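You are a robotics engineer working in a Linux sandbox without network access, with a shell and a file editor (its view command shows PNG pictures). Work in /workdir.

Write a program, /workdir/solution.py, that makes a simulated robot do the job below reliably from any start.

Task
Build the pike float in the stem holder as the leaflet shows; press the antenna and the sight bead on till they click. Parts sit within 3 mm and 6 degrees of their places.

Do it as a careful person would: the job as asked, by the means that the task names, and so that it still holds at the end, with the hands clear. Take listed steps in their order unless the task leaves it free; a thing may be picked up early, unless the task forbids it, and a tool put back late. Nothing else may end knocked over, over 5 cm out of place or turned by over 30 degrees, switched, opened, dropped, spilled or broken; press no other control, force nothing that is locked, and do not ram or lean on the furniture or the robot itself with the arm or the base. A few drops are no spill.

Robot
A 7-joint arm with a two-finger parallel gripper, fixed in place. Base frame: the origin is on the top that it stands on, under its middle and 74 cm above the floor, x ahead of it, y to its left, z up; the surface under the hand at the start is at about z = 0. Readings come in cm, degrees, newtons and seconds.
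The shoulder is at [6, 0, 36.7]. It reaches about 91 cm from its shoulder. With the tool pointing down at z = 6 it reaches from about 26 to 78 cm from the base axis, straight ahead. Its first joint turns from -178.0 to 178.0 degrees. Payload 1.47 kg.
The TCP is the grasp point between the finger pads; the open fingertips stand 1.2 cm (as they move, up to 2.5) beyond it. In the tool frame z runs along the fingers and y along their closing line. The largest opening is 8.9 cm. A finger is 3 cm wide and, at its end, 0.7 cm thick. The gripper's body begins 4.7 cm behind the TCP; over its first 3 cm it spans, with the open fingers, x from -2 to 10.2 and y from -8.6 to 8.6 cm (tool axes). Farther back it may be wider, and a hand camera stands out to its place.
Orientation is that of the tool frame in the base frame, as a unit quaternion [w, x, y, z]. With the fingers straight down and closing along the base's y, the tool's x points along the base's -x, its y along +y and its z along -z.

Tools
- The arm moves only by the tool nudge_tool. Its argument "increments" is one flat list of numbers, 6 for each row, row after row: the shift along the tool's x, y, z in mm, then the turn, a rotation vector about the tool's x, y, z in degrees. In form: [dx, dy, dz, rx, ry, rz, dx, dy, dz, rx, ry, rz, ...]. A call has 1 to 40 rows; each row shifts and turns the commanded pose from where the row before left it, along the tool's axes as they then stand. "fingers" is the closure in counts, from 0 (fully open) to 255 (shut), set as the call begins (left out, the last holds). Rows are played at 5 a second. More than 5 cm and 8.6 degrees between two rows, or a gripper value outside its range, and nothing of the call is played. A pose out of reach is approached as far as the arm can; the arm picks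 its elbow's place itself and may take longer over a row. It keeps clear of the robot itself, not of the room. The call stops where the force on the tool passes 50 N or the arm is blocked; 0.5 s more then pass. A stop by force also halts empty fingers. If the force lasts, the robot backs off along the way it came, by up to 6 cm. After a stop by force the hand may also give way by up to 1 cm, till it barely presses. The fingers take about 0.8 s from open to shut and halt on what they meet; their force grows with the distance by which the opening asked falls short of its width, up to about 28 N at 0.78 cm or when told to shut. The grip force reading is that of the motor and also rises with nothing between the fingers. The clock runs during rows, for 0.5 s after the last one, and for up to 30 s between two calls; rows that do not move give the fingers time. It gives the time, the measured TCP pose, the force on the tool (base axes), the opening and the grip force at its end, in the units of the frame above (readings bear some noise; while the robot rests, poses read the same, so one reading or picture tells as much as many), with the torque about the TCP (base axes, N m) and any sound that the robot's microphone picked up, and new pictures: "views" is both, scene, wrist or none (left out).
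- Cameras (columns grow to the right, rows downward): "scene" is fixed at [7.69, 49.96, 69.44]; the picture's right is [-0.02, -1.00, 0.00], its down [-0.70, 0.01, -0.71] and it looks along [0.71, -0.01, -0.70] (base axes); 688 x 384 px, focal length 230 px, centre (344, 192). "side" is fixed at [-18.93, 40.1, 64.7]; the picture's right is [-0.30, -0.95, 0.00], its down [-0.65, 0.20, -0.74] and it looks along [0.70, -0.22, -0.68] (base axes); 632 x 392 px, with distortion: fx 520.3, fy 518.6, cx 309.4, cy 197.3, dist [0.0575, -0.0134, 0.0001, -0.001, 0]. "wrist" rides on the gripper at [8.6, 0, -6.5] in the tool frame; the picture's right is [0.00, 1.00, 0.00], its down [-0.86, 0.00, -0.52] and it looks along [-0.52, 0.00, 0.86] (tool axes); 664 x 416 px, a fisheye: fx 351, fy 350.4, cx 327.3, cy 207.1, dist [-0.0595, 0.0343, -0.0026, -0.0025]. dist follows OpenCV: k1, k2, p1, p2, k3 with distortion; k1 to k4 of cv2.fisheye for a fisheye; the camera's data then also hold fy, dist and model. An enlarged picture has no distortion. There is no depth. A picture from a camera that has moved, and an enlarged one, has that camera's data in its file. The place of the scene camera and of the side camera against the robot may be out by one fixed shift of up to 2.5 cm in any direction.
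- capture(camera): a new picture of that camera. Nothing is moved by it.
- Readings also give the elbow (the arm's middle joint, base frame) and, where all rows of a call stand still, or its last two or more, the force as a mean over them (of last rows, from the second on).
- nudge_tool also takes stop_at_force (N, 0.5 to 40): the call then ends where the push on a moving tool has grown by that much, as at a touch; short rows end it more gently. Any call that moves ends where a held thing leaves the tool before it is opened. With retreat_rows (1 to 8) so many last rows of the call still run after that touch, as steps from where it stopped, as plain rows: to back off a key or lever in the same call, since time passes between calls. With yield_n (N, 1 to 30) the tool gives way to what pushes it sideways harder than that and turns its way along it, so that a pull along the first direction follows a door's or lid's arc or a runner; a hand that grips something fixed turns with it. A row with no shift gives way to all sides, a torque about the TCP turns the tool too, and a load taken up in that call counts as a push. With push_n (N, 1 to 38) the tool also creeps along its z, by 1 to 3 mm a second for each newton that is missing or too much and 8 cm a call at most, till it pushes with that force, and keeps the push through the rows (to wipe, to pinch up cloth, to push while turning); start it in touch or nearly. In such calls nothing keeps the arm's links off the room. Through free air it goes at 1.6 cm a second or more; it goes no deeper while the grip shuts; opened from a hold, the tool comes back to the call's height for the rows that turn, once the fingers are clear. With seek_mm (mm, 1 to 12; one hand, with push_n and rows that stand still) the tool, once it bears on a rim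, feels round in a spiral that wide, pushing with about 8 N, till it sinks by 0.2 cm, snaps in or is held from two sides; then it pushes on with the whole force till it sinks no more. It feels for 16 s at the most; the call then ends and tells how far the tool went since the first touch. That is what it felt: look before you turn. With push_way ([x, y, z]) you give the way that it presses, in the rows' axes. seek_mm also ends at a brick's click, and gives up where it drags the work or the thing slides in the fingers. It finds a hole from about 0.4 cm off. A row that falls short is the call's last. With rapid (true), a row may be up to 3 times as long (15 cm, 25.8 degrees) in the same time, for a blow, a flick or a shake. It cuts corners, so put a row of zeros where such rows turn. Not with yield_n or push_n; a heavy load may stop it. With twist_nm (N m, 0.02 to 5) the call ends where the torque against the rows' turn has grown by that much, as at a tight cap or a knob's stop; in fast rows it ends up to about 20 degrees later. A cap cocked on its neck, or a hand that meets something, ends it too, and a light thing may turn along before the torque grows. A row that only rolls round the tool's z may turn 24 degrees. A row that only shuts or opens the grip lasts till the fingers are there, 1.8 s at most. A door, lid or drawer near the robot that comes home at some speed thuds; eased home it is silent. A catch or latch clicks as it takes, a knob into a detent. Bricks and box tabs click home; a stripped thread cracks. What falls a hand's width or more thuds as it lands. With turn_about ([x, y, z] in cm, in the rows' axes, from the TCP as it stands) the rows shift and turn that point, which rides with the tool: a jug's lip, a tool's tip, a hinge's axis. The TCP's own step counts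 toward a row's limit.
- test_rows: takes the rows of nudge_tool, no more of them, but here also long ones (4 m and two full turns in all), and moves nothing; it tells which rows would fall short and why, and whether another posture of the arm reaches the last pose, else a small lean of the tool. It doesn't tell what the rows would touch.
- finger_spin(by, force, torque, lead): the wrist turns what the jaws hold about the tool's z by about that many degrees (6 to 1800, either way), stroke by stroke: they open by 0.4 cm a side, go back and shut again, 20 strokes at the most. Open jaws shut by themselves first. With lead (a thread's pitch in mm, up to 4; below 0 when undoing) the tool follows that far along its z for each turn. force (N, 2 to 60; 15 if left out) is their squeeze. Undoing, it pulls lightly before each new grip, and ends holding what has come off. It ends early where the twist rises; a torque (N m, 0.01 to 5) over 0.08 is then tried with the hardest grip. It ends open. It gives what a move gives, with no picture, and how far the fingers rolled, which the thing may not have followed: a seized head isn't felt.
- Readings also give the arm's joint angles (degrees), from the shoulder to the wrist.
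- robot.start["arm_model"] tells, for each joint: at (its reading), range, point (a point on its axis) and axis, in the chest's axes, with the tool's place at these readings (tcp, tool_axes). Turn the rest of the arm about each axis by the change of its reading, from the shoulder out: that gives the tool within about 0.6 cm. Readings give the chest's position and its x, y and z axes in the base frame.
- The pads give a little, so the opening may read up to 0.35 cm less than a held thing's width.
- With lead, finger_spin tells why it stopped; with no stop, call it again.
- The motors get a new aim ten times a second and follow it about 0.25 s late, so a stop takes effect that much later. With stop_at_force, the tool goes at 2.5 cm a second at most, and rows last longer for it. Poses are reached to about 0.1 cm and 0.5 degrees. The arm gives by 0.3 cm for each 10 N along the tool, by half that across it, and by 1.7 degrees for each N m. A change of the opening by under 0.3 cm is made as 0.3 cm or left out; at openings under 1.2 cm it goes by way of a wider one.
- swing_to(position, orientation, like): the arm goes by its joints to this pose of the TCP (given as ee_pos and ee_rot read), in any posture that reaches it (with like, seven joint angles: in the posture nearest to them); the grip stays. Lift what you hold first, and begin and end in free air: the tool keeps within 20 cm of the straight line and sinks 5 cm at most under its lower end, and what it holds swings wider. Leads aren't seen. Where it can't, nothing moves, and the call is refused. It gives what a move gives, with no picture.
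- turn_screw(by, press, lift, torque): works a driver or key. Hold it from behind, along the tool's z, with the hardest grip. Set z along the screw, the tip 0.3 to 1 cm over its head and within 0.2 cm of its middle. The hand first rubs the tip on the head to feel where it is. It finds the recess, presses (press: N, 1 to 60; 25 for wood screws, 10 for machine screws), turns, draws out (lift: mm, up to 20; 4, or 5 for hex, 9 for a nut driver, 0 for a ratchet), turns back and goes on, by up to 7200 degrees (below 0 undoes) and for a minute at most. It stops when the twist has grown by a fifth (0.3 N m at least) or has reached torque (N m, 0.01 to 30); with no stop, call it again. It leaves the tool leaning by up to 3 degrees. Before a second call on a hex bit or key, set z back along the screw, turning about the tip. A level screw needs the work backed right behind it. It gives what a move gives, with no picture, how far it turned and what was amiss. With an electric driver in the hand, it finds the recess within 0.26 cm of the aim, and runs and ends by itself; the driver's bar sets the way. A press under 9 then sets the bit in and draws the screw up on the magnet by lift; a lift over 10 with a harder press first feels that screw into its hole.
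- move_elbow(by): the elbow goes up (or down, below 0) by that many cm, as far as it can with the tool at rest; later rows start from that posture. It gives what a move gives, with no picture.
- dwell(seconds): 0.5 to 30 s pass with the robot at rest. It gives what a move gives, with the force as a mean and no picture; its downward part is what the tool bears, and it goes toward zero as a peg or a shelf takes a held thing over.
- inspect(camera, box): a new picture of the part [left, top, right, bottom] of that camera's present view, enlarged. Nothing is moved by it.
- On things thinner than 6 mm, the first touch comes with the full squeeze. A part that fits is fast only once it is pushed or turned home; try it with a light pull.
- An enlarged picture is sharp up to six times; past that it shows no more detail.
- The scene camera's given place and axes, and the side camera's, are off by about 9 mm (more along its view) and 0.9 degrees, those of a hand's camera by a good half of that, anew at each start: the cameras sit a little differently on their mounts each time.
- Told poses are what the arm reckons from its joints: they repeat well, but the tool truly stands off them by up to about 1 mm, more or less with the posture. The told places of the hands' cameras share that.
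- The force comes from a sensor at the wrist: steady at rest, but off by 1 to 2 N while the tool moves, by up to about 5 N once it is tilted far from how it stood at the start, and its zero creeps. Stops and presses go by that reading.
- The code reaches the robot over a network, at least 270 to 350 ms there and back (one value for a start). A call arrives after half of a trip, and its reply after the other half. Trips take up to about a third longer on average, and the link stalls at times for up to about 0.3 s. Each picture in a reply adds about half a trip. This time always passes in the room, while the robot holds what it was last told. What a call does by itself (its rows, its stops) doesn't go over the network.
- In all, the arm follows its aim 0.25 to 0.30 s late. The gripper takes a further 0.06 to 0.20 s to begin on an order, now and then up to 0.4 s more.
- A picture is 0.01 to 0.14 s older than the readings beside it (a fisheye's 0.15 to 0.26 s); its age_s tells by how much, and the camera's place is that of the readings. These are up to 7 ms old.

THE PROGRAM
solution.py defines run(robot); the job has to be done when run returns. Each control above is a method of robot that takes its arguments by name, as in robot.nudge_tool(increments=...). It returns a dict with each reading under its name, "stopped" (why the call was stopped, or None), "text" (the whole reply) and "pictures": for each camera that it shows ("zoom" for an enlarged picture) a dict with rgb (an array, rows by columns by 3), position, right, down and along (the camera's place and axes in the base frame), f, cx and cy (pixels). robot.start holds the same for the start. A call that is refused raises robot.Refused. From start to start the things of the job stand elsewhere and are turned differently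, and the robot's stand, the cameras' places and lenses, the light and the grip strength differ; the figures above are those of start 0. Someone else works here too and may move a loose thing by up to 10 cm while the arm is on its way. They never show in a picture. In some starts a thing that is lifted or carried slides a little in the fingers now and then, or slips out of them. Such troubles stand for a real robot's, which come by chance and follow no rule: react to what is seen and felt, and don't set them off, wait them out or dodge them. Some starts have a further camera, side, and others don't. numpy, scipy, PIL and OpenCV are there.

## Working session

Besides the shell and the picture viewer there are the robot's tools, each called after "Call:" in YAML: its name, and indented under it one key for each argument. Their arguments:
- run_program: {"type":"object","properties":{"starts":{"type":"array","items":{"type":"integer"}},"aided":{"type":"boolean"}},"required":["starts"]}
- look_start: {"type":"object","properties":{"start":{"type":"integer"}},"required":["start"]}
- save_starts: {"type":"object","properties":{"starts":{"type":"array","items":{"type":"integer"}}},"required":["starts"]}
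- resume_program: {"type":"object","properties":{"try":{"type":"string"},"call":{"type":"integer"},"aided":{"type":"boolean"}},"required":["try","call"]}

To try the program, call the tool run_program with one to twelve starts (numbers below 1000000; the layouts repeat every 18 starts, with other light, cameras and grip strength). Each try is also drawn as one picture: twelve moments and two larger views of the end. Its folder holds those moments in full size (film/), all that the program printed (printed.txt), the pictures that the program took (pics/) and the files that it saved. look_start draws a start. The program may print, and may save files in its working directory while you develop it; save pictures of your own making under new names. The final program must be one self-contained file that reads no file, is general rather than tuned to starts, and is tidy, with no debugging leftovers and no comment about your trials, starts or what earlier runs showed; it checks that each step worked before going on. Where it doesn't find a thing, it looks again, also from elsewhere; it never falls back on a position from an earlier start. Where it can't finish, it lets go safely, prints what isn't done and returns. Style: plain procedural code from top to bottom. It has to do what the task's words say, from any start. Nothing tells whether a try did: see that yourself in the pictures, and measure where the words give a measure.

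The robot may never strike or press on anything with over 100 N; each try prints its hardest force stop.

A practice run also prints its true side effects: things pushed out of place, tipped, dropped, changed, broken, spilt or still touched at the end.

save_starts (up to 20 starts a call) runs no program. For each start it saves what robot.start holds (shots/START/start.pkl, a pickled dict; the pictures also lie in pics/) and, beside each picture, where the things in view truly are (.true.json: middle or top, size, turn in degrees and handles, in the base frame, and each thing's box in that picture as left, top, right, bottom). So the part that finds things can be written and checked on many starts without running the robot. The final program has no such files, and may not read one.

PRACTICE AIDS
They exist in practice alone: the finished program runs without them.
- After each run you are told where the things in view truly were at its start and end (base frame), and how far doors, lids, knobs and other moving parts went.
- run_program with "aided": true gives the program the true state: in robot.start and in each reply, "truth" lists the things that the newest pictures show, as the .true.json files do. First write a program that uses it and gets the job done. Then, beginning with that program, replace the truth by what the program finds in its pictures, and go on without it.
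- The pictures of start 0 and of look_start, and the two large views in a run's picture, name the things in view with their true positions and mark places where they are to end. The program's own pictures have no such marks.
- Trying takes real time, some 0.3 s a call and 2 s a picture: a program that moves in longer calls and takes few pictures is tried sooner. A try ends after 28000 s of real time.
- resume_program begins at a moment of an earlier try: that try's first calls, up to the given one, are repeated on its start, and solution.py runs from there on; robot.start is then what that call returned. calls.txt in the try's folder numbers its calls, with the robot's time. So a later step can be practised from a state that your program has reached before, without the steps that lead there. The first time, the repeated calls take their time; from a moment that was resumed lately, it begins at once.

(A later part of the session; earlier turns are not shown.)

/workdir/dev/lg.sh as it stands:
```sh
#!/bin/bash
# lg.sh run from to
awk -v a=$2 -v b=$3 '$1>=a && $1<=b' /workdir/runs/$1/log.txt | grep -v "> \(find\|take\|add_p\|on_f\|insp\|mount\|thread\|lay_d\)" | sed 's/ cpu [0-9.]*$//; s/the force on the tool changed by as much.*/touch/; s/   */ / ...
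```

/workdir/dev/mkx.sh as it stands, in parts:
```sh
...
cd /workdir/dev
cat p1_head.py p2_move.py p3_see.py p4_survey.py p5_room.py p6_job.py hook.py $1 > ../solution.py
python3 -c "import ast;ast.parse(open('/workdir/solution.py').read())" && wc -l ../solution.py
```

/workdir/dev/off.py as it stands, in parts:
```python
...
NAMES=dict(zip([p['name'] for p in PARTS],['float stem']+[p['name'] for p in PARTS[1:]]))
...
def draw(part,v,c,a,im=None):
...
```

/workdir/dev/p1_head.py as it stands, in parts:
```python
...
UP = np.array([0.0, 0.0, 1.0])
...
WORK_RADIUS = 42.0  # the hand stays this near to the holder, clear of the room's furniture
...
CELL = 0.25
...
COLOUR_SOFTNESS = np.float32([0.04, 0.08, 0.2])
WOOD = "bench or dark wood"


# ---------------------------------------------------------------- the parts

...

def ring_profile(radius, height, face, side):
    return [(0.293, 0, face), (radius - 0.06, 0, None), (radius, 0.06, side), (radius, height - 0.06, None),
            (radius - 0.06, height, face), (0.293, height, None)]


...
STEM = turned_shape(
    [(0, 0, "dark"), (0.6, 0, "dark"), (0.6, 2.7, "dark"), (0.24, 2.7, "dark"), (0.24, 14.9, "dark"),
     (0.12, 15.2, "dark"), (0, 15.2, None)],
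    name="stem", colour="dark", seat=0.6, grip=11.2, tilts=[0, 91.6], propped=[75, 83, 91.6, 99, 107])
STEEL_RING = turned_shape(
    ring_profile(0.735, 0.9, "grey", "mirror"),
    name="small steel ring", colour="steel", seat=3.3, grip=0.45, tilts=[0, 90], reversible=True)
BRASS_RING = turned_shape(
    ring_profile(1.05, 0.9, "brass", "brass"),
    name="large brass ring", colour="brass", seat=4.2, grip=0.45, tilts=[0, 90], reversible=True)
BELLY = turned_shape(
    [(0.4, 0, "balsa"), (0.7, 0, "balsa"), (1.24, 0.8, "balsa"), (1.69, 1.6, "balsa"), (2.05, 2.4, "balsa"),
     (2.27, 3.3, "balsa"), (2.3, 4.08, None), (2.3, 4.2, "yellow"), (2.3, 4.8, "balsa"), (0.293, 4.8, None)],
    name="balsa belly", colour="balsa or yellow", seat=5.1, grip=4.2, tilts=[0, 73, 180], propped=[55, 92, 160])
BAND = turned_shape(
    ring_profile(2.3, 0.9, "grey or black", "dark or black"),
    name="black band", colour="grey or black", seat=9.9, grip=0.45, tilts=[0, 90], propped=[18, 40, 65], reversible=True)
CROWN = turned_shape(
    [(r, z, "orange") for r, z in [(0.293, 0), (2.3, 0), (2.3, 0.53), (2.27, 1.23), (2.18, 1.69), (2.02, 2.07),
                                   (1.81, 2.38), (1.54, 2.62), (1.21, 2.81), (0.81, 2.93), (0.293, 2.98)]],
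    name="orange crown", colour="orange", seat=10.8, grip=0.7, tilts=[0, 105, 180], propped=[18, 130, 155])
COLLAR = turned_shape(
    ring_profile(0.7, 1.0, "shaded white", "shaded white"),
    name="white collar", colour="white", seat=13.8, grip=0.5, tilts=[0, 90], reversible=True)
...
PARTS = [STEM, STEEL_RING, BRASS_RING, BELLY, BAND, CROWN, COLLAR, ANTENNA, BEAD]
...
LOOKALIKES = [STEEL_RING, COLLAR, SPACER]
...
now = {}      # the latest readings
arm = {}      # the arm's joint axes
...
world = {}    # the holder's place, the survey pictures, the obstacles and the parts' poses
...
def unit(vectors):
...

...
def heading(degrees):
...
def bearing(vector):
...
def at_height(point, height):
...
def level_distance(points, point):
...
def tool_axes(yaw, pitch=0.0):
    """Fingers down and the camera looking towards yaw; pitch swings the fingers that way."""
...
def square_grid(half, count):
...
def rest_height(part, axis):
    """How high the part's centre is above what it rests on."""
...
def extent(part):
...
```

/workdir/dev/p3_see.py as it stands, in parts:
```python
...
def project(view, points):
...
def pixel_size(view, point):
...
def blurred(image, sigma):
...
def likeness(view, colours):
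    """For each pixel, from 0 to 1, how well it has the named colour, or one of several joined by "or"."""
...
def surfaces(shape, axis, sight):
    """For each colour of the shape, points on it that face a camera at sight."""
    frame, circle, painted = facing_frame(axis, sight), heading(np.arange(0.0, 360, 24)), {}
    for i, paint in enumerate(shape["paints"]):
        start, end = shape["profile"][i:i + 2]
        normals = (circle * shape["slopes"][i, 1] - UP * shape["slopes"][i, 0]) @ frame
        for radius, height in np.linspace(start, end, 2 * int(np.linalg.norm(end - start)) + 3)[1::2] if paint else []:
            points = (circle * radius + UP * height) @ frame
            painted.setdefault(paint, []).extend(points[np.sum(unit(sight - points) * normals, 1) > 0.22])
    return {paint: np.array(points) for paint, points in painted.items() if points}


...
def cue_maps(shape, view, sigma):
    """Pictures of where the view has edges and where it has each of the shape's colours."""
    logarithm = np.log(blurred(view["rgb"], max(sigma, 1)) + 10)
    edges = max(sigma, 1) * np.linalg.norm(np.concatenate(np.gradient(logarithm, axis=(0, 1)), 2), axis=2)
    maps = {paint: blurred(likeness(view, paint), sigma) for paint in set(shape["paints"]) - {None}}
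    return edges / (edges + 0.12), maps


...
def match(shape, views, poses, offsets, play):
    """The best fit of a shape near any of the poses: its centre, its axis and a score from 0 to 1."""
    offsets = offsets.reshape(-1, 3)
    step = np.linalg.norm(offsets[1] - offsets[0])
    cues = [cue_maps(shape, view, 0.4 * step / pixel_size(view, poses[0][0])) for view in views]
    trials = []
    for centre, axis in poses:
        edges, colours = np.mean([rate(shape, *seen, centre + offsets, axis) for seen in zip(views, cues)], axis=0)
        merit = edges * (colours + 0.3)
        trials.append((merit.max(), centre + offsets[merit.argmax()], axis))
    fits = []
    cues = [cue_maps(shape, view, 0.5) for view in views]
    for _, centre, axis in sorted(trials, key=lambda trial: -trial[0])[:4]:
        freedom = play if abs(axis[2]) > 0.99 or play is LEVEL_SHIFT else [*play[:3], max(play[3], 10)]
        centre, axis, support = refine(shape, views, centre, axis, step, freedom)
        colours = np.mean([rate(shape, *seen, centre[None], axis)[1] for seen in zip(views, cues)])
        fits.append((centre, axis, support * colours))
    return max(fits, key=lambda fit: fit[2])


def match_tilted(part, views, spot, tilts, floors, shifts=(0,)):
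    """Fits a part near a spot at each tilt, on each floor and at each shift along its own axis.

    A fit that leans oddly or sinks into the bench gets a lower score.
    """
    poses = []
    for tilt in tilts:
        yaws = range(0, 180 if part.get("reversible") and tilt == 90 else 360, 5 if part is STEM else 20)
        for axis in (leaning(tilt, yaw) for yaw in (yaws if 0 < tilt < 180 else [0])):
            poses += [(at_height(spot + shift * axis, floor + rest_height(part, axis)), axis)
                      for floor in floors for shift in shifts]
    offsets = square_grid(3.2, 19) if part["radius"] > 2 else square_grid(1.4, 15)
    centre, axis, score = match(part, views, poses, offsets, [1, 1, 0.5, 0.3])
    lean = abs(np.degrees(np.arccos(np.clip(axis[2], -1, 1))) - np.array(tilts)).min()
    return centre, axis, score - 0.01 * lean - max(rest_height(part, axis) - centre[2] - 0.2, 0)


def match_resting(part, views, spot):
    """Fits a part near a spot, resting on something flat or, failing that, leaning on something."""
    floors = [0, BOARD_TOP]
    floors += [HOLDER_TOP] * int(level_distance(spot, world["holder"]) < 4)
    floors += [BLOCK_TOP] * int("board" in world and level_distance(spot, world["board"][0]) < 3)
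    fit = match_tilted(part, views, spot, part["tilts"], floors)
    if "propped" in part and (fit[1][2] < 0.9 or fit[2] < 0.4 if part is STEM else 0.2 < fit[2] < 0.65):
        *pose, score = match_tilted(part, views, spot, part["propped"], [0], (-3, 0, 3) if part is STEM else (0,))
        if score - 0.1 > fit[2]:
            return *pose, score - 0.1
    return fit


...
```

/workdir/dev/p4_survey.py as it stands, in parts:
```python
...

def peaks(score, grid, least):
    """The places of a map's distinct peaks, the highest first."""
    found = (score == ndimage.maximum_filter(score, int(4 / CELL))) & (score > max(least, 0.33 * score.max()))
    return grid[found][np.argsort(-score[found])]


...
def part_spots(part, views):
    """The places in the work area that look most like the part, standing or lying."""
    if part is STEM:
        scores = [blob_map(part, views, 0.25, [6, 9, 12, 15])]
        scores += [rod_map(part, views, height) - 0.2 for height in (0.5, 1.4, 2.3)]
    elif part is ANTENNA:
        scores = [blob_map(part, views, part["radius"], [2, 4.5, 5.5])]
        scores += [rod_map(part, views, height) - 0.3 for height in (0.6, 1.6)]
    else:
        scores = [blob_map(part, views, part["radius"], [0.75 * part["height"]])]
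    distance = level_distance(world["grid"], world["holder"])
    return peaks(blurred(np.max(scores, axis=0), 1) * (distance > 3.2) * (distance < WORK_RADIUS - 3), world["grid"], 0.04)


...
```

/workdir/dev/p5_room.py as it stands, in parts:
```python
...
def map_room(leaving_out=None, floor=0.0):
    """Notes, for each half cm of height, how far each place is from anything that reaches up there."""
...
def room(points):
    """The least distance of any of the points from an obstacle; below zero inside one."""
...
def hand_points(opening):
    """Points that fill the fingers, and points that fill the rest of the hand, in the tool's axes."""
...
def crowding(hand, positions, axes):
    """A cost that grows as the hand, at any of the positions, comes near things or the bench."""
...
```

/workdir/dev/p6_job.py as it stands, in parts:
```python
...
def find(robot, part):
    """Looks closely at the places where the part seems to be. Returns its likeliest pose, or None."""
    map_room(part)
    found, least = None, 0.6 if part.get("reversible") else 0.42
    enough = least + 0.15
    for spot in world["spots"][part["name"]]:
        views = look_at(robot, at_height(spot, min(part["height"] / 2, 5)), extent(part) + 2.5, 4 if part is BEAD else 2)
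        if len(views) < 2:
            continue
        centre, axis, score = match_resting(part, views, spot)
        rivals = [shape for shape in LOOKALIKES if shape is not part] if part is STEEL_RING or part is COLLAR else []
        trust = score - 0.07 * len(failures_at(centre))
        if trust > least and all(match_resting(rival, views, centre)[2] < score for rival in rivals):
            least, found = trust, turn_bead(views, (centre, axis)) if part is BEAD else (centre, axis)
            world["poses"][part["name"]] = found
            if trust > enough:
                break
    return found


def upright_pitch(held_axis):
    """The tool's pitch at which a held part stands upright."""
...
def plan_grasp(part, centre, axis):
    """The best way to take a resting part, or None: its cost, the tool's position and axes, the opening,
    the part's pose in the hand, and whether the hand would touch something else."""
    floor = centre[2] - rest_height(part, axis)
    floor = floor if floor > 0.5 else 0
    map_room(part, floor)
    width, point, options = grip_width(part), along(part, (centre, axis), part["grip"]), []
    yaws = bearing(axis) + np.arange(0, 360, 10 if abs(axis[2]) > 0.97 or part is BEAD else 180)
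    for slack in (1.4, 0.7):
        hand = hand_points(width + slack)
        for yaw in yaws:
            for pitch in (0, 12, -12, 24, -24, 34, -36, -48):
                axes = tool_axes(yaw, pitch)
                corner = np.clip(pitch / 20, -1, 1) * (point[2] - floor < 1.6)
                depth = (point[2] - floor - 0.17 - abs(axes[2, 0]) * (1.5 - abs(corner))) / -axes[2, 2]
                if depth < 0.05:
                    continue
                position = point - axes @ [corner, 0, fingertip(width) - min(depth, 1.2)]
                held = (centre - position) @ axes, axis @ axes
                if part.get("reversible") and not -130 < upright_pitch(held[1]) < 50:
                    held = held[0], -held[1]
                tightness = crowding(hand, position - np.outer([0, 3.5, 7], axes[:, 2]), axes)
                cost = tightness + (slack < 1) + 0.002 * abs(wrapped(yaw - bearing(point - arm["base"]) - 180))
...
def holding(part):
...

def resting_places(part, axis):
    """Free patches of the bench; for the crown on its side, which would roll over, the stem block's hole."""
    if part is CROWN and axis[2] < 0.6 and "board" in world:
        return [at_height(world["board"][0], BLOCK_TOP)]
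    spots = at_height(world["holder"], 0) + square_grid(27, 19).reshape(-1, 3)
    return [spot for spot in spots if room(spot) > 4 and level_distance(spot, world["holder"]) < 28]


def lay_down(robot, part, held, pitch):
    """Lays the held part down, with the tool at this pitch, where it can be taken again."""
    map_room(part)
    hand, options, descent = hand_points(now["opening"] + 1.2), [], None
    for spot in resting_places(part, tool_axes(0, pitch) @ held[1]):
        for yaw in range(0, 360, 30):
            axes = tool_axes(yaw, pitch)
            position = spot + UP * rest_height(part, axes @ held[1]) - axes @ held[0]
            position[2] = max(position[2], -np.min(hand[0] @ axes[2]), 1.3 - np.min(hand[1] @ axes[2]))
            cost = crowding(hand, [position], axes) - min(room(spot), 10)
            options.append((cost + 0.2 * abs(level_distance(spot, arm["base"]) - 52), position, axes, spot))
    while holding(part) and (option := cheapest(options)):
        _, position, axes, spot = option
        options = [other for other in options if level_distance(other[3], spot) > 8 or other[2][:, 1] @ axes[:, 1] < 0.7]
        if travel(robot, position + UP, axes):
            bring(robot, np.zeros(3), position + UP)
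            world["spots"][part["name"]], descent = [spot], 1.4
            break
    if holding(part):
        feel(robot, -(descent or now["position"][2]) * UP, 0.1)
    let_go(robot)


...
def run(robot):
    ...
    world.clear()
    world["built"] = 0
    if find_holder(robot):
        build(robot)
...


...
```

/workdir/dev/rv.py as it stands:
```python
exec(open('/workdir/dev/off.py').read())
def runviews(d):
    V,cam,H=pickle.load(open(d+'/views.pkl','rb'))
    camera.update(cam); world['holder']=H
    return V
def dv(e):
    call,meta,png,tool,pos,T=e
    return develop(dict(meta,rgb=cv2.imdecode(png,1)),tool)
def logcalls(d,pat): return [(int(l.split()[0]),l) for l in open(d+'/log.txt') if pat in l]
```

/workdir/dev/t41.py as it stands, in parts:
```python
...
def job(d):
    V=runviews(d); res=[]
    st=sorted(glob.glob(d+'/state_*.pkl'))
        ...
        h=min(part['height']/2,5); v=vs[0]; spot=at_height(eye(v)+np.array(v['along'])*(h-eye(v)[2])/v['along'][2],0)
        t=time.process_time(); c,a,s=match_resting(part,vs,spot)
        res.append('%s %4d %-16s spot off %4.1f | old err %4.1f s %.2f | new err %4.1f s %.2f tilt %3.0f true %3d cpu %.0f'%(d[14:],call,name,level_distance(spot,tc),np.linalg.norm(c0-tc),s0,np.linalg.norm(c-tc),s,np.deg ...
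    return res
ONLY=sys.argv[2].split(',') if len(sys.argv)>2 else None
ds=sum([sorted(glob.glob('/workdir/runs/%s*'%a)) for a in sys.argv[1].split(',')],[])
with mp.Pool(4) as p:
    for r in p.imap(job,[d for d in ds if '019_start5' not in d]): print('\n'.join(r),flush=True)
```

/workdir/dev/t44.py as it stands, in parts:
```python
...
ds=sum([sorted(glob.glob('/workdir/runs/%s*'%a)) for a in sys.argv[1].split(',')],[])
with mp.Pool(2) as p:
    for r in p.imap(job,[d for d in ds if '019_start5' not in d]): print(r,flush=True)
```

```bash
cd /workdir/dev; ./lg.sh 024_start0 120 230 170 | grep -E "match (small|large)|lay_down|find" | head -14; cat > t45.py <<'E'
exec(open('rv.py').read())
import sys
rows=[]
for a in sys.argv[1:]:
    r,call,name=a.split(':'); call=int(call); part=[p for p in PARTS if name in p['name']][0]
    V=runviews('/workdir/runs/'+r)
    es=[e for e in V if e[0]<=call and e[1].get('model')!='fisheye'][-2:]; vs=[dv(e) for e in es]
    T=[e for e in V if e[0]<=call][-1][5][NAMES[part['name']]]
    c,ax,s=match_resting(part,vs,at_height(np.array(T['centre']),0)+[.3,.3,0]); print(a,c,ax,round(s,2),T['centre'],T['tilt'])
    row=[]
    for v in vs:
        im=draw(part,v,c,ax); u=project(v,np.array(T['centre'])).astype(int); h=int((extent(part)+.8)/pixel_size(v,c))
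        im=np.pad(im,((h,h),(h,h),(0,0)))[u[1]:u[1]+2*h,u[0]:u[0]+2*h]
        row.append(cv2.resize(im,(300,300)))
    rows.append(np.vstack(row))
cv2.imwrite('a.png',np.hstack(rows)[...,::-1])
E
grep -l "match small steel ring.*tilt 90" ../runs/*/log.txt; grep -h "< find.*tilt 90" ../runs/024_start0/log.txt ../runs/022_start0/log.txt | cut -c1-140
```

```text
 121 304.6 < match small steel ring ([49.06 38.86 0.48], [-0. 0. 1.], 0.90) TRUE [49.0, 38.9, 0.5] tilt 0
 130 317.4 < match small steel ring ([49.09 38.73 0.48], [-0. 0. 1.], 0.85) TRUE [49.1, 38.8, 0.5] tilt 0
 141 352.0 < lay_down None TRUE [58.2, 15.7, 0.5] tilt 0
 148 367.5 < match small steel ring ([58.22 15.64 0.52], [0. 0. 1.], 0.87) TRUE [58.2, 15.7, 0.5] tilt 0
 148 367.5 < find ([58.22 15.64 0.52], [0. 0. 1.]) TRUE [58.2, 15.7, 0.5] tilt 0
 152 384.7 < match small steel ring ([58.23 15.67 0.52], [0. 0. 1.], 0.91) TRUE [58.2, 15.7, 0.5] tilt 0
 157 393.6 < match small steel ring ([58.3 15.62 0.52], [0. 0. 1.], 0.95) TRUE [58.2, 15.6, 0.5] tilt 0
 165 409.4 < match small steel ring ([31.69 27.63 20.82], [-0. -0. 1.], 0.81) TRUE [31.6, 27.6, 20.7] tilt 0
 165 409.4 < match small steel ring ([31.6 27.55 20.71], [0.01 0.01 1. ], 0.83) TRUE [31.6, 27.6, 20.7] tilt 0
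 184 445.5 < match small steel ring ([36.62 26.69 3.7 ], [-0. -0.01 1. ], 0.83) TRUE [36.6, 26.7, 3.8] tilt 0
 190 453.1 < match large brass ring ([55.2 45.25 0.49], [0. 0. 1.], 0.94) TRUE [55.2, 45.3, 0.5] tilt 0
 190 453.1 < find ([55.2 45.25 0.49], [0. 0. 1.]) TRUE [55.2, 45.3, 0.5] tilt 0
 194 467.1 < match large brass ring ([55.15 45.29 0.49], [0. 0. 1.], 0.98) TRUE [55.2, 45.3, 0.5] tilt 0
 203 480.1 < match large brass ring ([55.12 45.33 0.49], [0. 0. 1.], 0.37) TRUE [55.1, 45.3, 0.5] tilt 0
../runs/024_start6/log.txt
 410  960.6   < find  ([57.1   8.98  2.23], [ 0.02  1.   -0.  ]) TRUE [57.1, 9.0, 2.2] tilt 90 cpu 1.2
 474 1085.5   < find  ([57.11  8.99  2.21], [ 0.02  1.   -0.  ]) TRUE [57.1, 9.0, 2.2] tilt 90 cpu 6.2
1311 2475.6   < find  ([60.97 14.87  0.96], [-0.07  1.   -0.01]) TRUE [60.9, 14.9, 1.0] tilt 90 cpu 1.1
1457 2809.7   < find  None TRUE [53.9, 17.4, 2.2] tilt 90 cpu 1.0
1521 2921.4   < find  None TRUE [53.9, 17.4, 2.2] tilt 90 cpu 4.1
1583 3027.9   < find  None TRUE [53.9, 17.4, 2.2] tilt 90 cpu 4.2
1643 3140.3   < find  None TRUE [53.9, 17.4, 2.2] tilt 90 cpu 4.3
1709 3254.8   < find  None TRUE [53.9, 17.4, 2.2] tilt 90 cpu 4.2
1773 3367.1   < find  None TRUE [53.9, 17.4, 2.2] tilt 90 cpu 4.3
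1845 3482.8   < find  None TRUE [53.9, 17.4, 2.2] tilt 90 cpu 3.8
1907 3591.2   < find  None TRUE [53.9, 17.4, 2.2] tilt 90 cpu 3.7
1969 3698.9   < find  None TRUE [53.9, 17.4, 2.2] tilt 90 cpu 3.9
2038 3800.3   < find  None TRUE [53.9, 17.4, 2.2] tilt 90 cpu 3.9
2104 3912.8   < find  None TRUE [53.9, 17.4, 2.2] tilt 90 cpu 4.0
2167 4017.0   < find  None TRUE [53.9, 17.4, 2.2] tilt 90 cpu 3.9
2244 4150.7   < find  None TRUE [53.9, 17.4, 2.2] tilt 90 cpu 3.8
```

```bash
cd /workdir/dev; ./lg.sh 024_start6 325 901 170 | grep "match small" | grep -E "\(\[ ?6[789]" | cut -c1-100;  ./lg.sh 024_start0 205 270 170 | grep -E "match large|lay_down|find"|cut -c1-120; grep "< find.*tilt 90" ../runs/022_start7/log.txt | cut -c1-120
```

```text
 365 812.1 < match small steel ring ([68.45 42.23 0.64], [ 0.21 0.97 -0.15], 0.53) TRUE [68.2, 41.7,
 731 1500.9 < match small steel ring ([68.32 42.55 0.38], [-0.06 1. -0.04], 0.67) TRUE [68.2, 41.7, 
 217 518.5 < lay_down None TRUE [57.0, 12.8, 0.5] tilt 180
 224 534.2 < match large brass ring ([57.18 13.06 0.72], [ 0.5 0.86 -0.06], 0.37) TRUE [57.0, 12.8, 0.5] tilt 180
 224 534.2 < find None TRUE [57.0, 12.8, 0.5] tilt 180
 230 545.4 < match large brass ring ([37.15 26.18 4.87], [-0.01 0.01 1. ], 0.00) TRUE [57.0, 12.8, 0.5] tilt 180
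 246 572.4 < match large brass ring ([56.98 12.63 0.25], [-0. 0. 1.], 0.93) TRUE [57.0, 12.8, 0.5] tilt 180
 252 598.0 < match large brass ring ([57.02 12.75 0.52], [0. 0. 1.], 0.95) TRUE [57.0, 12.8, 0.5] tilt 180
 252 598.0 < find ([57.02 12.75 0.52], [0. 0. 1.]) TRUE [57.0, 12.8, 0.5] tilt 180
 256 614.4 < match large brass ring ([57.04 12.76 0.52], [0. 0. 1.], 0.95) TRUE [57.0, 12.8, 0.5] tilt 180
 265 627.6 < match large brass ring ([57.09 12.69 0.52], [0. 0. 1.], 0.84) TRUE [57.0, 12.7, 0.5] tilt 180
1088 2345.2   < find  ([29.14 40.17  0.69], [-0.38  0.93  0.01]) TRUE [29.2, 40.1, 0.7] tilt 90 cpu 1.9
1172 2527.4   < find  ([64.43 33.64  0.49], [-1.   -0.09  0.01]) TRUE [64.5, 33.6, 0.6] tilt 90 cpu 1.3
```

```bash
cd /workdir/dev; python3 t45.py 024_start6:365:steel 024_start6:731:steel 022_start0:1311:brass 022_start7:1088:collar 024_start0:224:brass
```

```text
024_start6:365:steel [68.31 41.72  0.63] [-0.  0.  1.] 0.56 [68.2, 41.7, 0.7] 90
024_start6:731:steel [68.44 42.52  0.23] [ 0.    1.   -0.08] 0.31 [68.2, 41.7, 0.7] 90
022_start0:1311:brass [60.97 14.87  0.96] [-0.06  1.   -0.01] 0.92 [60.9, 14.9, 1.0] 90
022_start7:1088:collar [29.13 40.19  0.67] [-0.39  0.92  0.03] 0.9 [29.2, 40.1, 0.7] 90
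024_start0:224:brass [57.01 12.75  0.47] [ 0. -0.  1.] 0.95 [57.0, 12.8, 0.5] 180
```

View /workdir/dev/a.png

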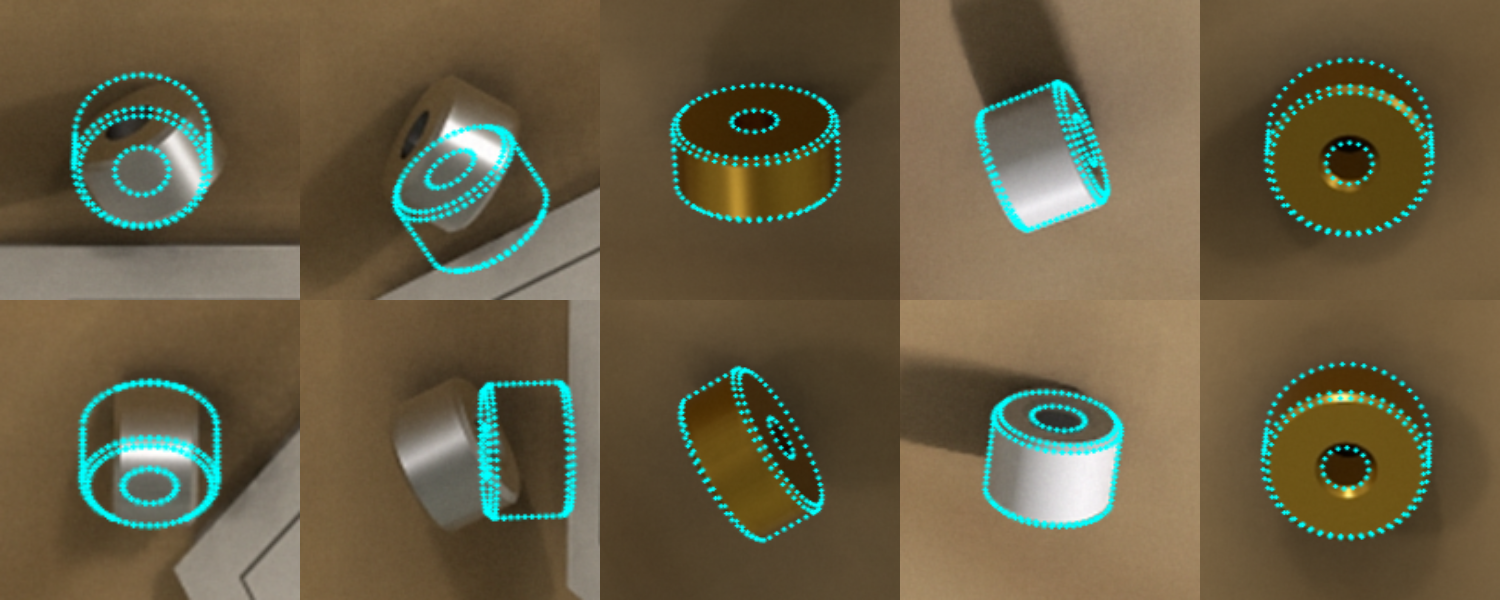

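```bash
cd /workdir/dev; python3 - <<'E'
def sub(f,a,b,n=1):
    s=open(f).read(); assert s.count(a)==n,(f,a,s.count(a)); open(f,'w').write(s.replace(a,b))
# shiny paints
sub('p1_head.py','WOOD = "bench or dark wood"\n','''WOOD = "bench or dark wood"
# The colours of a shiny surface where it mirrors the ceiling and where it mirrors the bench.
SHINY = {"metal": ("grey", "mirror"), "gloss": ("grey", "black")}
''')
sub('p1_head.py','''def ring_profile(radius, height, face, side):
    return [(0.293, 0, face), (radius - 0.06, 0, None), (radius, 0.06, side), (radius, height - 0.06, None),
            (radius - 0.06, height, face), (0.293, height, None)]''','''def ring_profile(radius, height, paint):
    return [(0.293, 0, paint), (radius - 0.06, 0, None), (radius, 0.06, paint), (radius, height - 0.06, None),
            (radius - 0.06, height, paint), (0.293, height, None)]''')
sub('p1_head.py','0.9, "grey", "mirror")','0.9, "metal")')
sub('p1_head.py','0.9, "brass", "brass")','0.9, "brass")')
sub('p1_head.py','0.9, "grey or black", "dark or black")','0.9, "gloss")')
sub('p1_head.py','1.0, "shaded white", "shaded white")','1.0, "shaded white")')
sub('p1_head.py','propped=[18, 130, 155])','propped=range(15, 180, 15))')
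sub('p1_head.py','propped=[55, 92, 160])','propped=[20, 55, 92, 120, 160])')
sub('p3_see.py','''            painted.setdefault(paint, []).extend(points[np.sum(unit(sight - points) * normals, 1) > 0.22])
''','''            rays = unit(sight - points)
            facing = np.sum(rays * normals, 1)
            mirrored = 2 * facing * normals[:, 2] - rays[:, 2]
            zones = zip(SHINY[paint], (mirrored > 0.3, mirrored < -0.2)) if paint in SHINY else [(paint, True)]
            for colour, zone in zones:
                painted.setdefault(colour, []).extend(points[zone & (facing > 0.22)])
''')
sub('p3_see.py','''    maps = {paint: blurred(likeness(view, paint), sigma) for paint in set(shape["paints"]) - {None}}
''','''    colours = {colour for paint in shape["paints"] if paint for colour in SHINY.get(paint, [paint])}
    maps = {colour: blurred(likeness(view, colour), sigma) for colour in colours}
''')
sub('p3_see.py','key=lambda trial: -trial[0])[:4]:','key=lambda trial: -trial[0])[:min(4 + len(trials) // 25, 16)]:')
sub('p3_see.py','''    return centre, axis, score - 0.01 * lean - max(rest_height(part, axis) - centre[2] - 0.2, 0)
''','''    sunk = max(rest_height(part, axis) - centre[2], 0)
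    return centre + sunk * UP, axis, score - 0.01 * lean - max(sunk - 0.2, 0)
''')
sub('p3_see.py','''    if "propped" in part and (fit[1][2] < 0.9 or fit[2] < 0.4 if part is STEM else 0.2 < fit[2] < 0.65):
        *pose, score = match_tilted(part, views, spot, part["propped"], [0], (-3, 0, 3) if part is STEM else (0,))
        if score - 0.1 > fit[2]:
            return *pose, score - 0.1
    return fit
''','''    if part is STEM and (fit[1][2] < 0.9 or fit[2] < 0.4):
        *pose, score = match_tilted(part, views, spot, part["propped"], [0], (-3, 0, 3))
    elif part is not STEM and "propped" in part and 0.15 < fit[2] < 0.85:
        *pose, score = match_tilted(part, views, spot, part["propped"], [0, 0.6])
    else:
        return fit
    return (*pose, score - 0.1) if score - 0.1 > fit[2] else fit
''')
# grasp depth
sub('p6_job.py','''    for slack in (1.4, 0.7):
''','''    clearance = 0.17 if width > 1 else -0.03  # a thin rod is taken with the fingertips brushing the bench
    for slack in (1.4, 0.7):
''')
sub('p6_job.py','floor - 0.17 - abs','floor - clearance - abs')
sub('p6_job.py','if depth < 0.05:','if depth < 0:')
# spots that were looked at in vain
sub('p4_survey.py','''def peaks(score, grid, least):
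    """The places of a map's distinct peaks, the highest first."""
    found = (score == ndimage.maximum_filter(score, int(4 / CELL))) & (score > max(least, 0.33 * score.max()))
    return grid[found][np.argsort(-score[found])]
''','''def peaks(score, grid, least, doubted=()):
    """The places of a map's distinct peaks, the highest first; each doubt cast on a place lowers its peak."""
    found = (score == ndimage.maximum_filter(score, int(4 / CELL))) & (score > least)
    places, heights = grid[found], score[found]
    for place in doubted:
        heights[level_distance(places, place) < 1.5] *= 0.5
    order = np.argsort(-heights)
    return places[order[heights[order] > 0.33 * heights.max(initial=0)]]
''')
sub('p4_survey.py','''    return peaks(blurred(np.max(scores, axis=0), 1) * (distance > 3.2) * (distance < WORK_RADIUS - 3), world["grid"], 0.04)
''','''    score = blurred(np.max(scores, axis=0), 1) * (distance > 3.2) * (distance < WORK_RADIUS - 3)
    return peaks(score, world["grid"], 0.03, [spot for other, spot in world["misses"] if other is part])
''')
sub('p6_job.py','''            if trust > enough:
                break
    return found
''','''            if trust > enough:
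                break
        else:
            world["misses"].append((part, spot))
    return found
''')
sub('p6_job.py','''    world["built"] = 0
''','''    world.update(built=0, misses=[])
''')
# crown against the board's edge
s=open('p6_job.py').read()
a=s.index('def resting_places'); b=s.index('    while holding(part) and (option')
s=s[:a]+'''def resting_places(part, axis):
    """Places (spot, yaw) to lay down a part whose axis is as given at yaw 0.

    These are free patches of the bench. On its side the crown would roll over on to its dome, so
    it is laid with the dome against the peg board's edge.
    """
    if part is CROWN and axis[2] < 0.6 and "board" in world:
        block, peg = world["board"]
        yaws = bearing(peg - block) + np.array([-90, 90])
        return [(block + share * (peg - block) - 5.4 * heading(yaw), yaw - bearing(axis))
                for yaw in yaws for share in np.linspace(0, 1, 7)]
    spots = at_height(world["holder"], 0) + square_grid(27, 19).reshape(-1, 3)
    return [(spot, yaw) for spot in spots if room(spot) > 4 and level_distance(spot, world["holder"]) < 28
            for yaw in range(0, 360, 30)]


def lay_down(robot, part, held, pitch):
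    """Lays the held part down, with the tool at this pitch, where it can be taken again."""
    map_room(part)
    hand, options, descent = hand_points(now["opening"] + 1.2), [], None
    for spot, yaw in resting_places(part, tool_axes(0, pitch) @ held[1]):
        axes = tool_axes(yaw, pitch)
        position = spot + UP * rest_height(part, axes @ held[1]) - axes @ held[0]
        position[2] = max(position[2], -np.min(hand[0] @ axes[2]), 1.3 - np.min(hand[1] @ axes[2]))
        cost = crowding(hand, [position], axes) - min(room(spot), 10)
        options.append((cost + 0.2 * abs(level_distance(spot, arm["base"]) - 52), position, axes, spot))
'''+s[b:]
open('p6_job.py','w').write(s)
sub('rv.py',"camera.update(cam);","camera.update(cam); world['misses']=[];")
E
python3 t45.py 024_start6:365:steel 024_start6:731:steel 024_start0:554:crown 024_start0:662:crown 024_start0:730:crown 024_start0:410:band
```

```text
024_start6:365:steel [68.23 41.76  0.74] [-0.49  0.87 -0.  ] 0.88 [68.2, 41.7, 0.7] 90
024_start6:731:steel [68.26 41.74  0.74] [-0.47  0.88 -0.  ] 0.65 [68.2, 41.7, 0.7] 90
024_start0:554:crown [23.62 30.82  2.94] [ 0.29 -0.76 -0.58] 0.83 [23.6, 30.9, 2.9] 126
024_start0:662:crown [16.97 28.25  2.36] [ 0.33 -0.31  0.89] 0.84 [16.9, 28.3, 2.3] 27
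024_start0:730:crown [16.99 28.27  2.36] [ 0.32 -0.31  0.89] 0.84 [16.9, 28.3, 2.3] 27
024_start0:410:band [57.1   8.98  2.3 ] [ 0.02  1.   -0.  ] 0.82 [57.1, 9.0, 2.2] 90
```

View /workdir/dev/a.png

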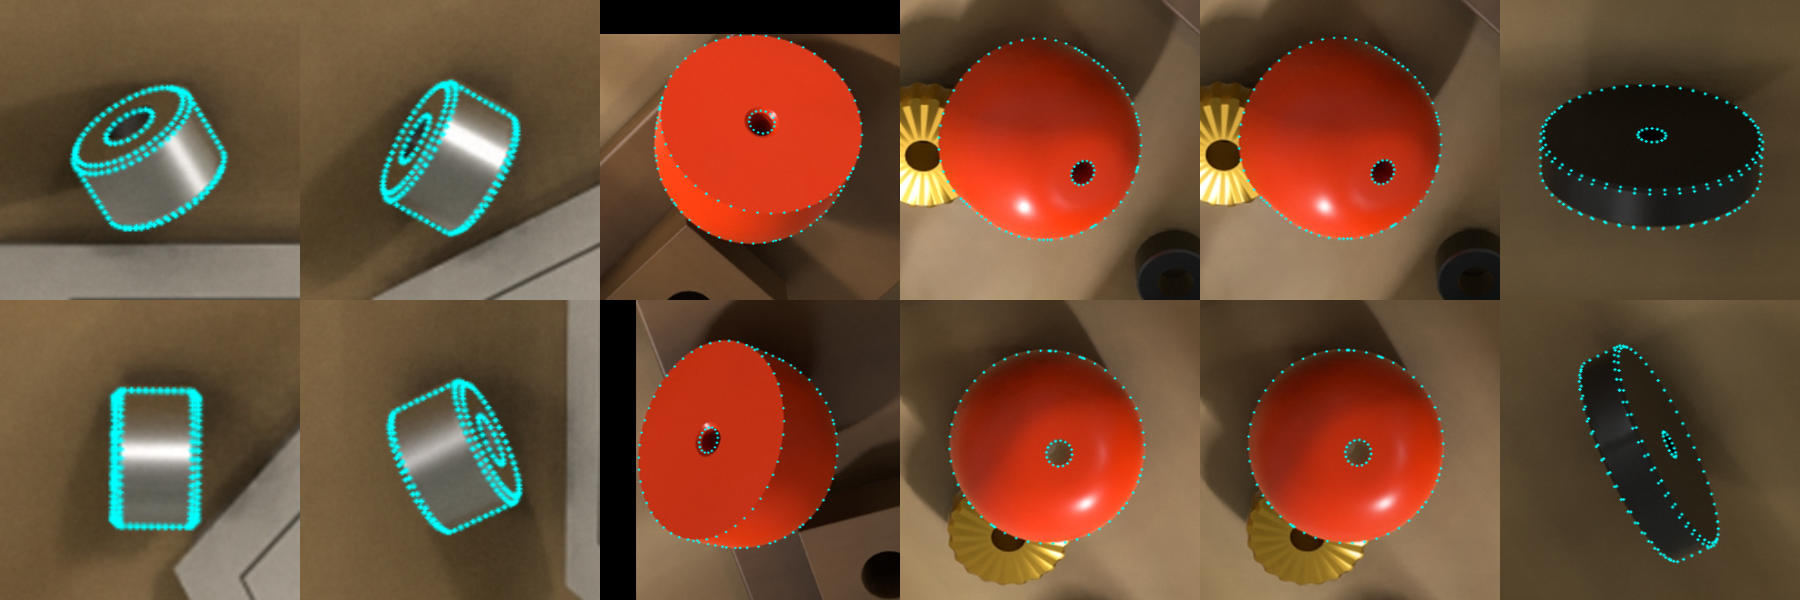

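```bash
cd /workdir/dev; python3 - <<'E'
def sub(f,a,b,n=1):
    s=open(f).read(); assert s.count(a)==n,(f,a,s.count(a)); open(f,'w').write(s.replace(a,b))
sub('p6_job.py','''    found, least = None, 0.6 if part.get("reversible") else 0.42
''','''    found, least = None, 0.42 if part is STEM or part is BELLY else 0.6
''')
sub('p6_job.py','''        centre, axis, score = match_resting(part, views, spot)
        rivals''','''        centre, axis, score = fit = match_resting(part, views, spot)
        if 0.15 < score < enough:
            centre, axis, score = max(fit, match_resting(part, views, centre), key=lambda fit: fit[2])
        rivals''')
s=open('t41.py').read()
s=s.replace("c,a,s=match_resting(part,vs,spot)\n","""c,a,s=fit=match_resting(part,vs,spot)
        if 0.15<s<(0.57 if part is STEM or part is BELLY else 0.75): c,a,s=max(fit,match_resting(part,vs,c),key=lambda f:f[2])
        riv=max([match_resting(r,vs,c)[2] for r in LOOKALIKES if r is not part]) if (part is STEEL_RING or part is COLLAR) and s>.5 else 0
""").replace("cpu %.0f'%(","riv %.2f cpu %.0f'%(").replace("tt,time.process","tt,riv,time.process")
s=s.replace("        res.append(","        e=np.linalg.norm(c-tc); e0=np.linalg.norm(c0-tc); STAT.append((name,e<.5,s,riv))\n        if (e<.5 and (s<.72 or riv>s-.1)) or (e>=.5 and (s>.45 and riv<s or e0<.5)): res.append(")
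s=s.replace("    return res\n","    return res,STAT\n").replace("V=runviews(d); res=[]","V=runviews(d); res=[]; STAT=[]")
s=s[:s.index('with mp.Pool')]+'''ALL=[]
with mp.Pool(2) as p:
    for r,st in p.imap(job,[d for d in ds if '019_start5' not in d]):
        ALL+=st
        if r: print('\\n'.join(r[:8]),flush=True)
for n in sorted({a[0] for a in ALL}):
    t=sorted(a[2] for a in ALL if a[0]==n and a[1]); f=sorted(a[2] for a in ALL if a[0]==n and not a[1] and a[3]<a[2])
    print(n,'true',len(t),np.round(t[:4],2),'median %.2f'%np.median(t),'false',len(f),np.round(f[-4:],2))
'''
open('t41.py','w').write(s)
E
timeout 570 python3 t41.py 019,023,024,022_start7 steel,band,collar,bead,brass 2>&1 | cut -c1-130
```

```text
019_start1  360 white collar     spot off 19.9 | old err 18.7 s 0.56 | new err 18.7 s 0.45 tilt 105 true   0 riv 0.00 cpu 1
019_start1  366 white collar     spot off  2.7 | old err  0.1 s 0.84 | new err  1.2 s 0.02 tilt  81 true   0 riv 0.00 cpu 0
019_start1  477 red sight bead   spot off 17.0 | old err  0.2 s 0.91 | new err 19.3 s -0.00 tilt   0 true   0 riv 0.00 cpu 0
019_start13   97 small steel ring spot off  3.3 | old err  0.0 s 0.92 | new err  1.6 s 0.04 tilt  87 true   0 riv 0.00 cpu 0
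019_start13  140 large brass ring spot off  3.5 | old err  0.1 s 0.99 | new err  1.6 s 0.01 tilt  90 true   0 riv 0.00 cpu 0
019_start13  177 large brass ring spot off  2.6 | old err  0.1 s 0.98 | new err  1.0 s -0.08 tilt  85 true   0 riv 0.00 cpu 0
019_start13  347 white collar     spot off  3.3 | old err  0.0 s 1.00 | new err  1.3 s -0.10 tilt 105 true   0 riv 0.00 cpu 0
019_start13  447 red sight bead   spot off 22.2 | old err  0.0 s 0.87 | new err 20.6 s -0.00 tilt   0 true   0 riv 0.00 cpu 0
019_start2  108 small steel ring spot off  2.8 | old err  0.1 s 0.88 | new err  1.3 s 0.11 tilt  88 true   0 riv 0.00 cpu 0
019_start2  151 large brass ring spot off  2.8 | old err  0.0 s 0.95 | new err  1.1 s 0.06 tilt  93 true   0 riv 0.00 cpu 0
019_start2  349 white collar     spot off  2.5 | old err  0.1 s 0.98 | new err  1.1 s 0.03 tilt  95 true   0 riv 0.00 cpu 0
019_start2  570 red sight bead   spot off 26.3 | old err  0.1 s 0.91 | new err 27.8 s -0.00 tilt   0 true   0 riv 0.00 cpu 0
019_start2  608 red sight bead   spot off 36.7 | old err  0.3 s 0.88 | new err 36.6 s 0.20 tilt   0 true 142 riv 0.00 cpu 1
019_start2  764 red sight bead   spot off 15.2 | old err  0.1 s 0.92 | new err 13.5 s 0.00 tilt   0 true   0 riv 0.00 cpu 0
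019_start3  110 small steel ring spot off  2.3 | old err  0.1 s 0.79 | new err  0.8 s 0.10 tilt  96 true   0 riv 0.00 cpu 0
019_start3  609 red sight bead   spot off 15.4 | old err  0.1 s 0.92 | new err 17.2 s -0.00 tilt   0 true   0 riv 0.00 cpu 0
019_start4   89 small steel ring spot off  2.5 | old err  0.1 s 0.91 | new err  1.0 s 0.02 tilt  95 true   0 riv 0.00 cpu 0
019_start4  128 large brass ring spot off  2.9 | old err  0.1 s 0.96 | new err  1.4 s 0.06 tilt   0 true   0 riv 0.00 cpu 0
019_start4  374 white collar     spot off 24.4 | old err 25.9 s 0.52 | new err 25.9 s 0.48 tilt  94 true   0 riv 0.00 cpu 1
019_start4  380 white collar     spot off 20.3 | old err 17.7 s 0.54 | new err 17.6 s 0.56 tilt  91 true   0 riv 0.24 cpu 1
019_start4  656 red sight bead   spot off 24.8 | old err  0.1 s 0.95 | new err 27.6 s -0.00 tilt   0 true   0 riv 0.00 cpu 0
023_start0   81 small steel ring spot off  2.4 | old err  0.1 s 0.88 | new err  1.1 s 0.09 tilt  90 true   0 riv 0.00 cpu 0
023_start0  161 large brass ring spot off  2.2 | old err  0.1 s 0.96 | new err  1.1 s -0.38 tilt 102 true   0 riv 0.00 cpu 0
023_start0  469 red sight bead   spot off 11.0 | old err  0.1 s 0.91 | new err  8.9 s -0.00 tilt   0 true   0 riv 0.00 cpu 0
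023_start11   84 small steel ring spot off  2.8 | old err  0.1 s 0.93 | new err  0.9 s 0.14 tilt  88 true   0 riv 0.00 cpu 0
023_start11  287 white collar     spot off  2.5 | old err  0.1 s 0.93 | new err  4.4 s 0.56 tilt 102 true   0 riv 0.27 cpu 1
023_start11  400 red sight bead   spot off 22.7 | old err  0.1 s 0.91 | new err 21.6 s 0.00 tilt   0 true   0 riv 0.00 cpu 0
023_start15  100 small steel ring spot off  2.3 | old err  0.1 s 0.93 | new err  1.4 s 0.11 tilt  89 true   0 riv 0.00 cpu 0
023_start15  144 large brass ring spot off  2.6 | old err  0.1 s 0.97 | new err  1.2 s 0.07 tilt  95 true   0 riv 0.00 cpu 0
023_start15  465 red sight bead   spot off 23.9 | old err  0.1 s 0.93 | new err 23.0 s -0.00 tilt   0 true   0 riv 0.00 cpu 0
023_start5   85 small steel ring spot off  2.5 | old err  0.2 s 0.94 | new err  1.1 s -0.06 tilt 102 true   0 riv 0.00 cpu 0
023_start5  107 small steel ring spot off  2.5 | old err  0.2 s 0.95 | new err  1.1 s 0.03 tilt 102 true   0 riv 0.00 cpu 0
023_start5  127 small steel ring spot off  2.7 | old err  0.2 s 0.93 | new err  1.8 s 0.07 tilt  92 true   0 riv 0.00 cpu 0
023_start5  171 large brass ring spot off  3.0 | old err  0.1 s 0.98 | new err  1.4 s 0.06 tilt   0 true   0 riv 0.00 cpu 0
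023_start5  374 white collar     spot off  3.3 | old err  0.1 s 0.93 | new err  4.0 s -0.35 tilt  80 true   0 riv 0.00 cpu 0
023_start8   87 small steel ring spot off  2.9 | old err  0.1 s 0.96 | new err  4.7 s 0.26 tilt  91 true   0 riv 0.00 cpu 1
023_start8  289 white collar     spot off  2.8 | old err  0.1 s 1.00 | new err  1.6 s -0.68 tilt 101 true   0 riv 0.00 cpu 0
023_start8  390 red sight bead   spot off 15.8 | old err  0.1 s 0.89 | new err 17.9 s -0.00 tilt   0 true   0 riv 0.00 cpu 0
024_start0  224 large brass ring spot off  4.0 | old err  0.4 s 0.37 | new err  2.1 s -0.00 tilt  91 true 180 riv 0.00 cpu 0
024_start0  252 large brass ring spot off  2.4 | old err  0.1 s 0.95 | new err  1.1 s -0.17 tilt  84 true 180 riv 0.00 cpu 0
024_start16  122 small steel ring spot off  2.6 | old err  0.2 s 0.91 | new err  0.7 s 0.15 tilt  72 true   0 riv 0.00 cpu 0
024_start16  166 small steel ring spot off  2.7 | old err  0.2 s 0.91 | new err  0.8 s 0.11 tilt  85 true   0 riv 0.00 cpu 0
024_start16  208 large brass ring spot off  2.9 | old err  0.2 s 0.92 | new err  1.0 s 0.14 tilt  92 true   0 riv 0.00 cpu 0
024_start16  251 large brass ring spot off  3.0 | old err  0.1 s 0.96 | new err  1.6 s 0.07 tilt  91 true   0 riv 0.00 cpu 0
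024_start16  582 white collar     spot off  2.9 | old err  0.1 s 0.98 | new err  4.4 s 0.55 tilt  94 true   0 riv 0.25 cpu 1
024_start16  783 red sight bead   spot off 21.4 | old err  0.1 s 0.90 | new err 21.7 s 0.00 tilt   0 true   0 riv 0.00 cpu 0
024_start5  280 small steel ring spot off  2.5 | old err  0.2 s 0.95 | new err  1.0 s -0.05 tilt  99 true   0 riv 0.00 cpu 0
024_start5  300 small steel ring spot off  2.6 | old err  0.2 s 0.95 | new err  1.1 s -0.12 tilt 115 true   0 riv 0.00 cpu 0
024_start5  322 small steel ring spot off  2.5 | old err  0.2 s 0.95 | new err  1.2 s -0.04 tilt 102 true   0 riv 0.00 cpu 0
024_start5  344 small steel ring spot off  2.6 | old err  0.2 s 0.96 | new err  1.2 s -0.14 tilt 100 true   0 riv 0.00 cpu 0
024_start5  366 small steel ring spot off  2.7 | old err  0.2 s 0.95 | new err  1.2 s -0.07 tilt 109 true   0 riv 0.00 cpu 0
024_start5  386 small steel ring spot off  2.8 | old err  0.2 s 0.94 | new err  1.4 s 0.07 tilt  92 true   0 riv 0.00 cpu 0
024_start5  408 small steel ring spot off  2.6 | old err  0.2 s 0.95 | new err  1.0 s 0.04 tilt  99 true   0 riv 0.00 cpu 0
024_start5  428 small steel ring spot off  2.6 | old err  0.2 s 0.95 | new err  1.1 s -0.11 tilt 115 true   0 riv 0.00 cpu 0
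024_start6  613 small steel ring spot off 26.5 | old err 25.9 s 0.55 | new err 25.9 s 0.49 tilt   0 true  90 riv 0.00 cpu 1
024_start6  731 small steel ring spot off  2.4 | old err  0.9 s 0.67 | new err  0.1 s 0.65 tilt  90 true  90 riv 0.49 cpu 1
024_start6  849 small steel ring spot off 28.6 | old err 25.9 s 0.53 | new err 25.9 s 0.46 tilt   0 true  90 riv 0.00 cpu 1
024_start6  889 small steel ring spot off 26.7 | old err 25.9 s 0.59 | new err 25.9 s 0.51 tilt   0 true  90 riv 0.45 cpu 1
022_start7  237 small steel ring spot off  2.4 | old err  0.1 s 0.98 | new err  0.8 s 0.02 tilt  83 true   0 riv 0.00 cpu 0
022_start7 1248 red sight bead   spot off 14.3 | old err  0.1 s 0.92 | new err 16.4 s -0.00 tilt   0 true   0 riv 0.00 cpu 0
022_start7 1288 red sight bead   spot off  7.3 | old err  0.2 s 0.89 | new err  6.9 s 0.20 tilt   0 true 107 riv 0.00 cpu 1
022_start7 1323 red sight bead   spot off 26.0 | old err  0.3 s 0.95 | new err 25.6 s 0.00 tilt   0 true 146 riv 0.00 cpu 0
022_start7 1358 red sight bead   spot off  5.6 | old err  0.4 s 0.93 | new err  7.8 s 0.17 tilt   0 true 157 riv 0.00 cpu 1
022_start7 1389 red sight bead   spot off  2.5 | old err  0.3 s 0.95 | new err  0.5 s 0.12 tilt   0 true 128 riv 0.00 cpu 0
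022_start7 1424 red sight bead   spot off  2.6 | old err  0.4 s 0.93 | new err  0.4 s 0.47 tilt   0 true 142 riv 0.00 cpu 1
022_start7 1450 red sight bead   spot off  1.9 | old err  0.3 s 0.93 | new err  0.3 s 0.38 tilt   0 true 146 riv 0.00 cpu 1
black band true 20 [0.78 0.82 0.85 0.87] median 0.93 false 4 [0.   0.03 0.04 0.06]
large brass ring true 10 [0.93 0.94 0.94 0.95] median 0.95 false 7 [0.06 0.07 0.07 0.14]
red sight bead true 7 [0.29 0.38 0.47 0.81] median 0.81 false 7 [0.12 0.17 0.2  0.2 ]
small steel ring true 11 [0.65 0.87 0.87 0.87] median 0.88 false 53 [0.41 0.46 0.49 0.51]
white collar true 10 [0.81 0.9  0.91 0.97] median 0.97 false 12 [0.48 0.55 0.56 0.56]
```

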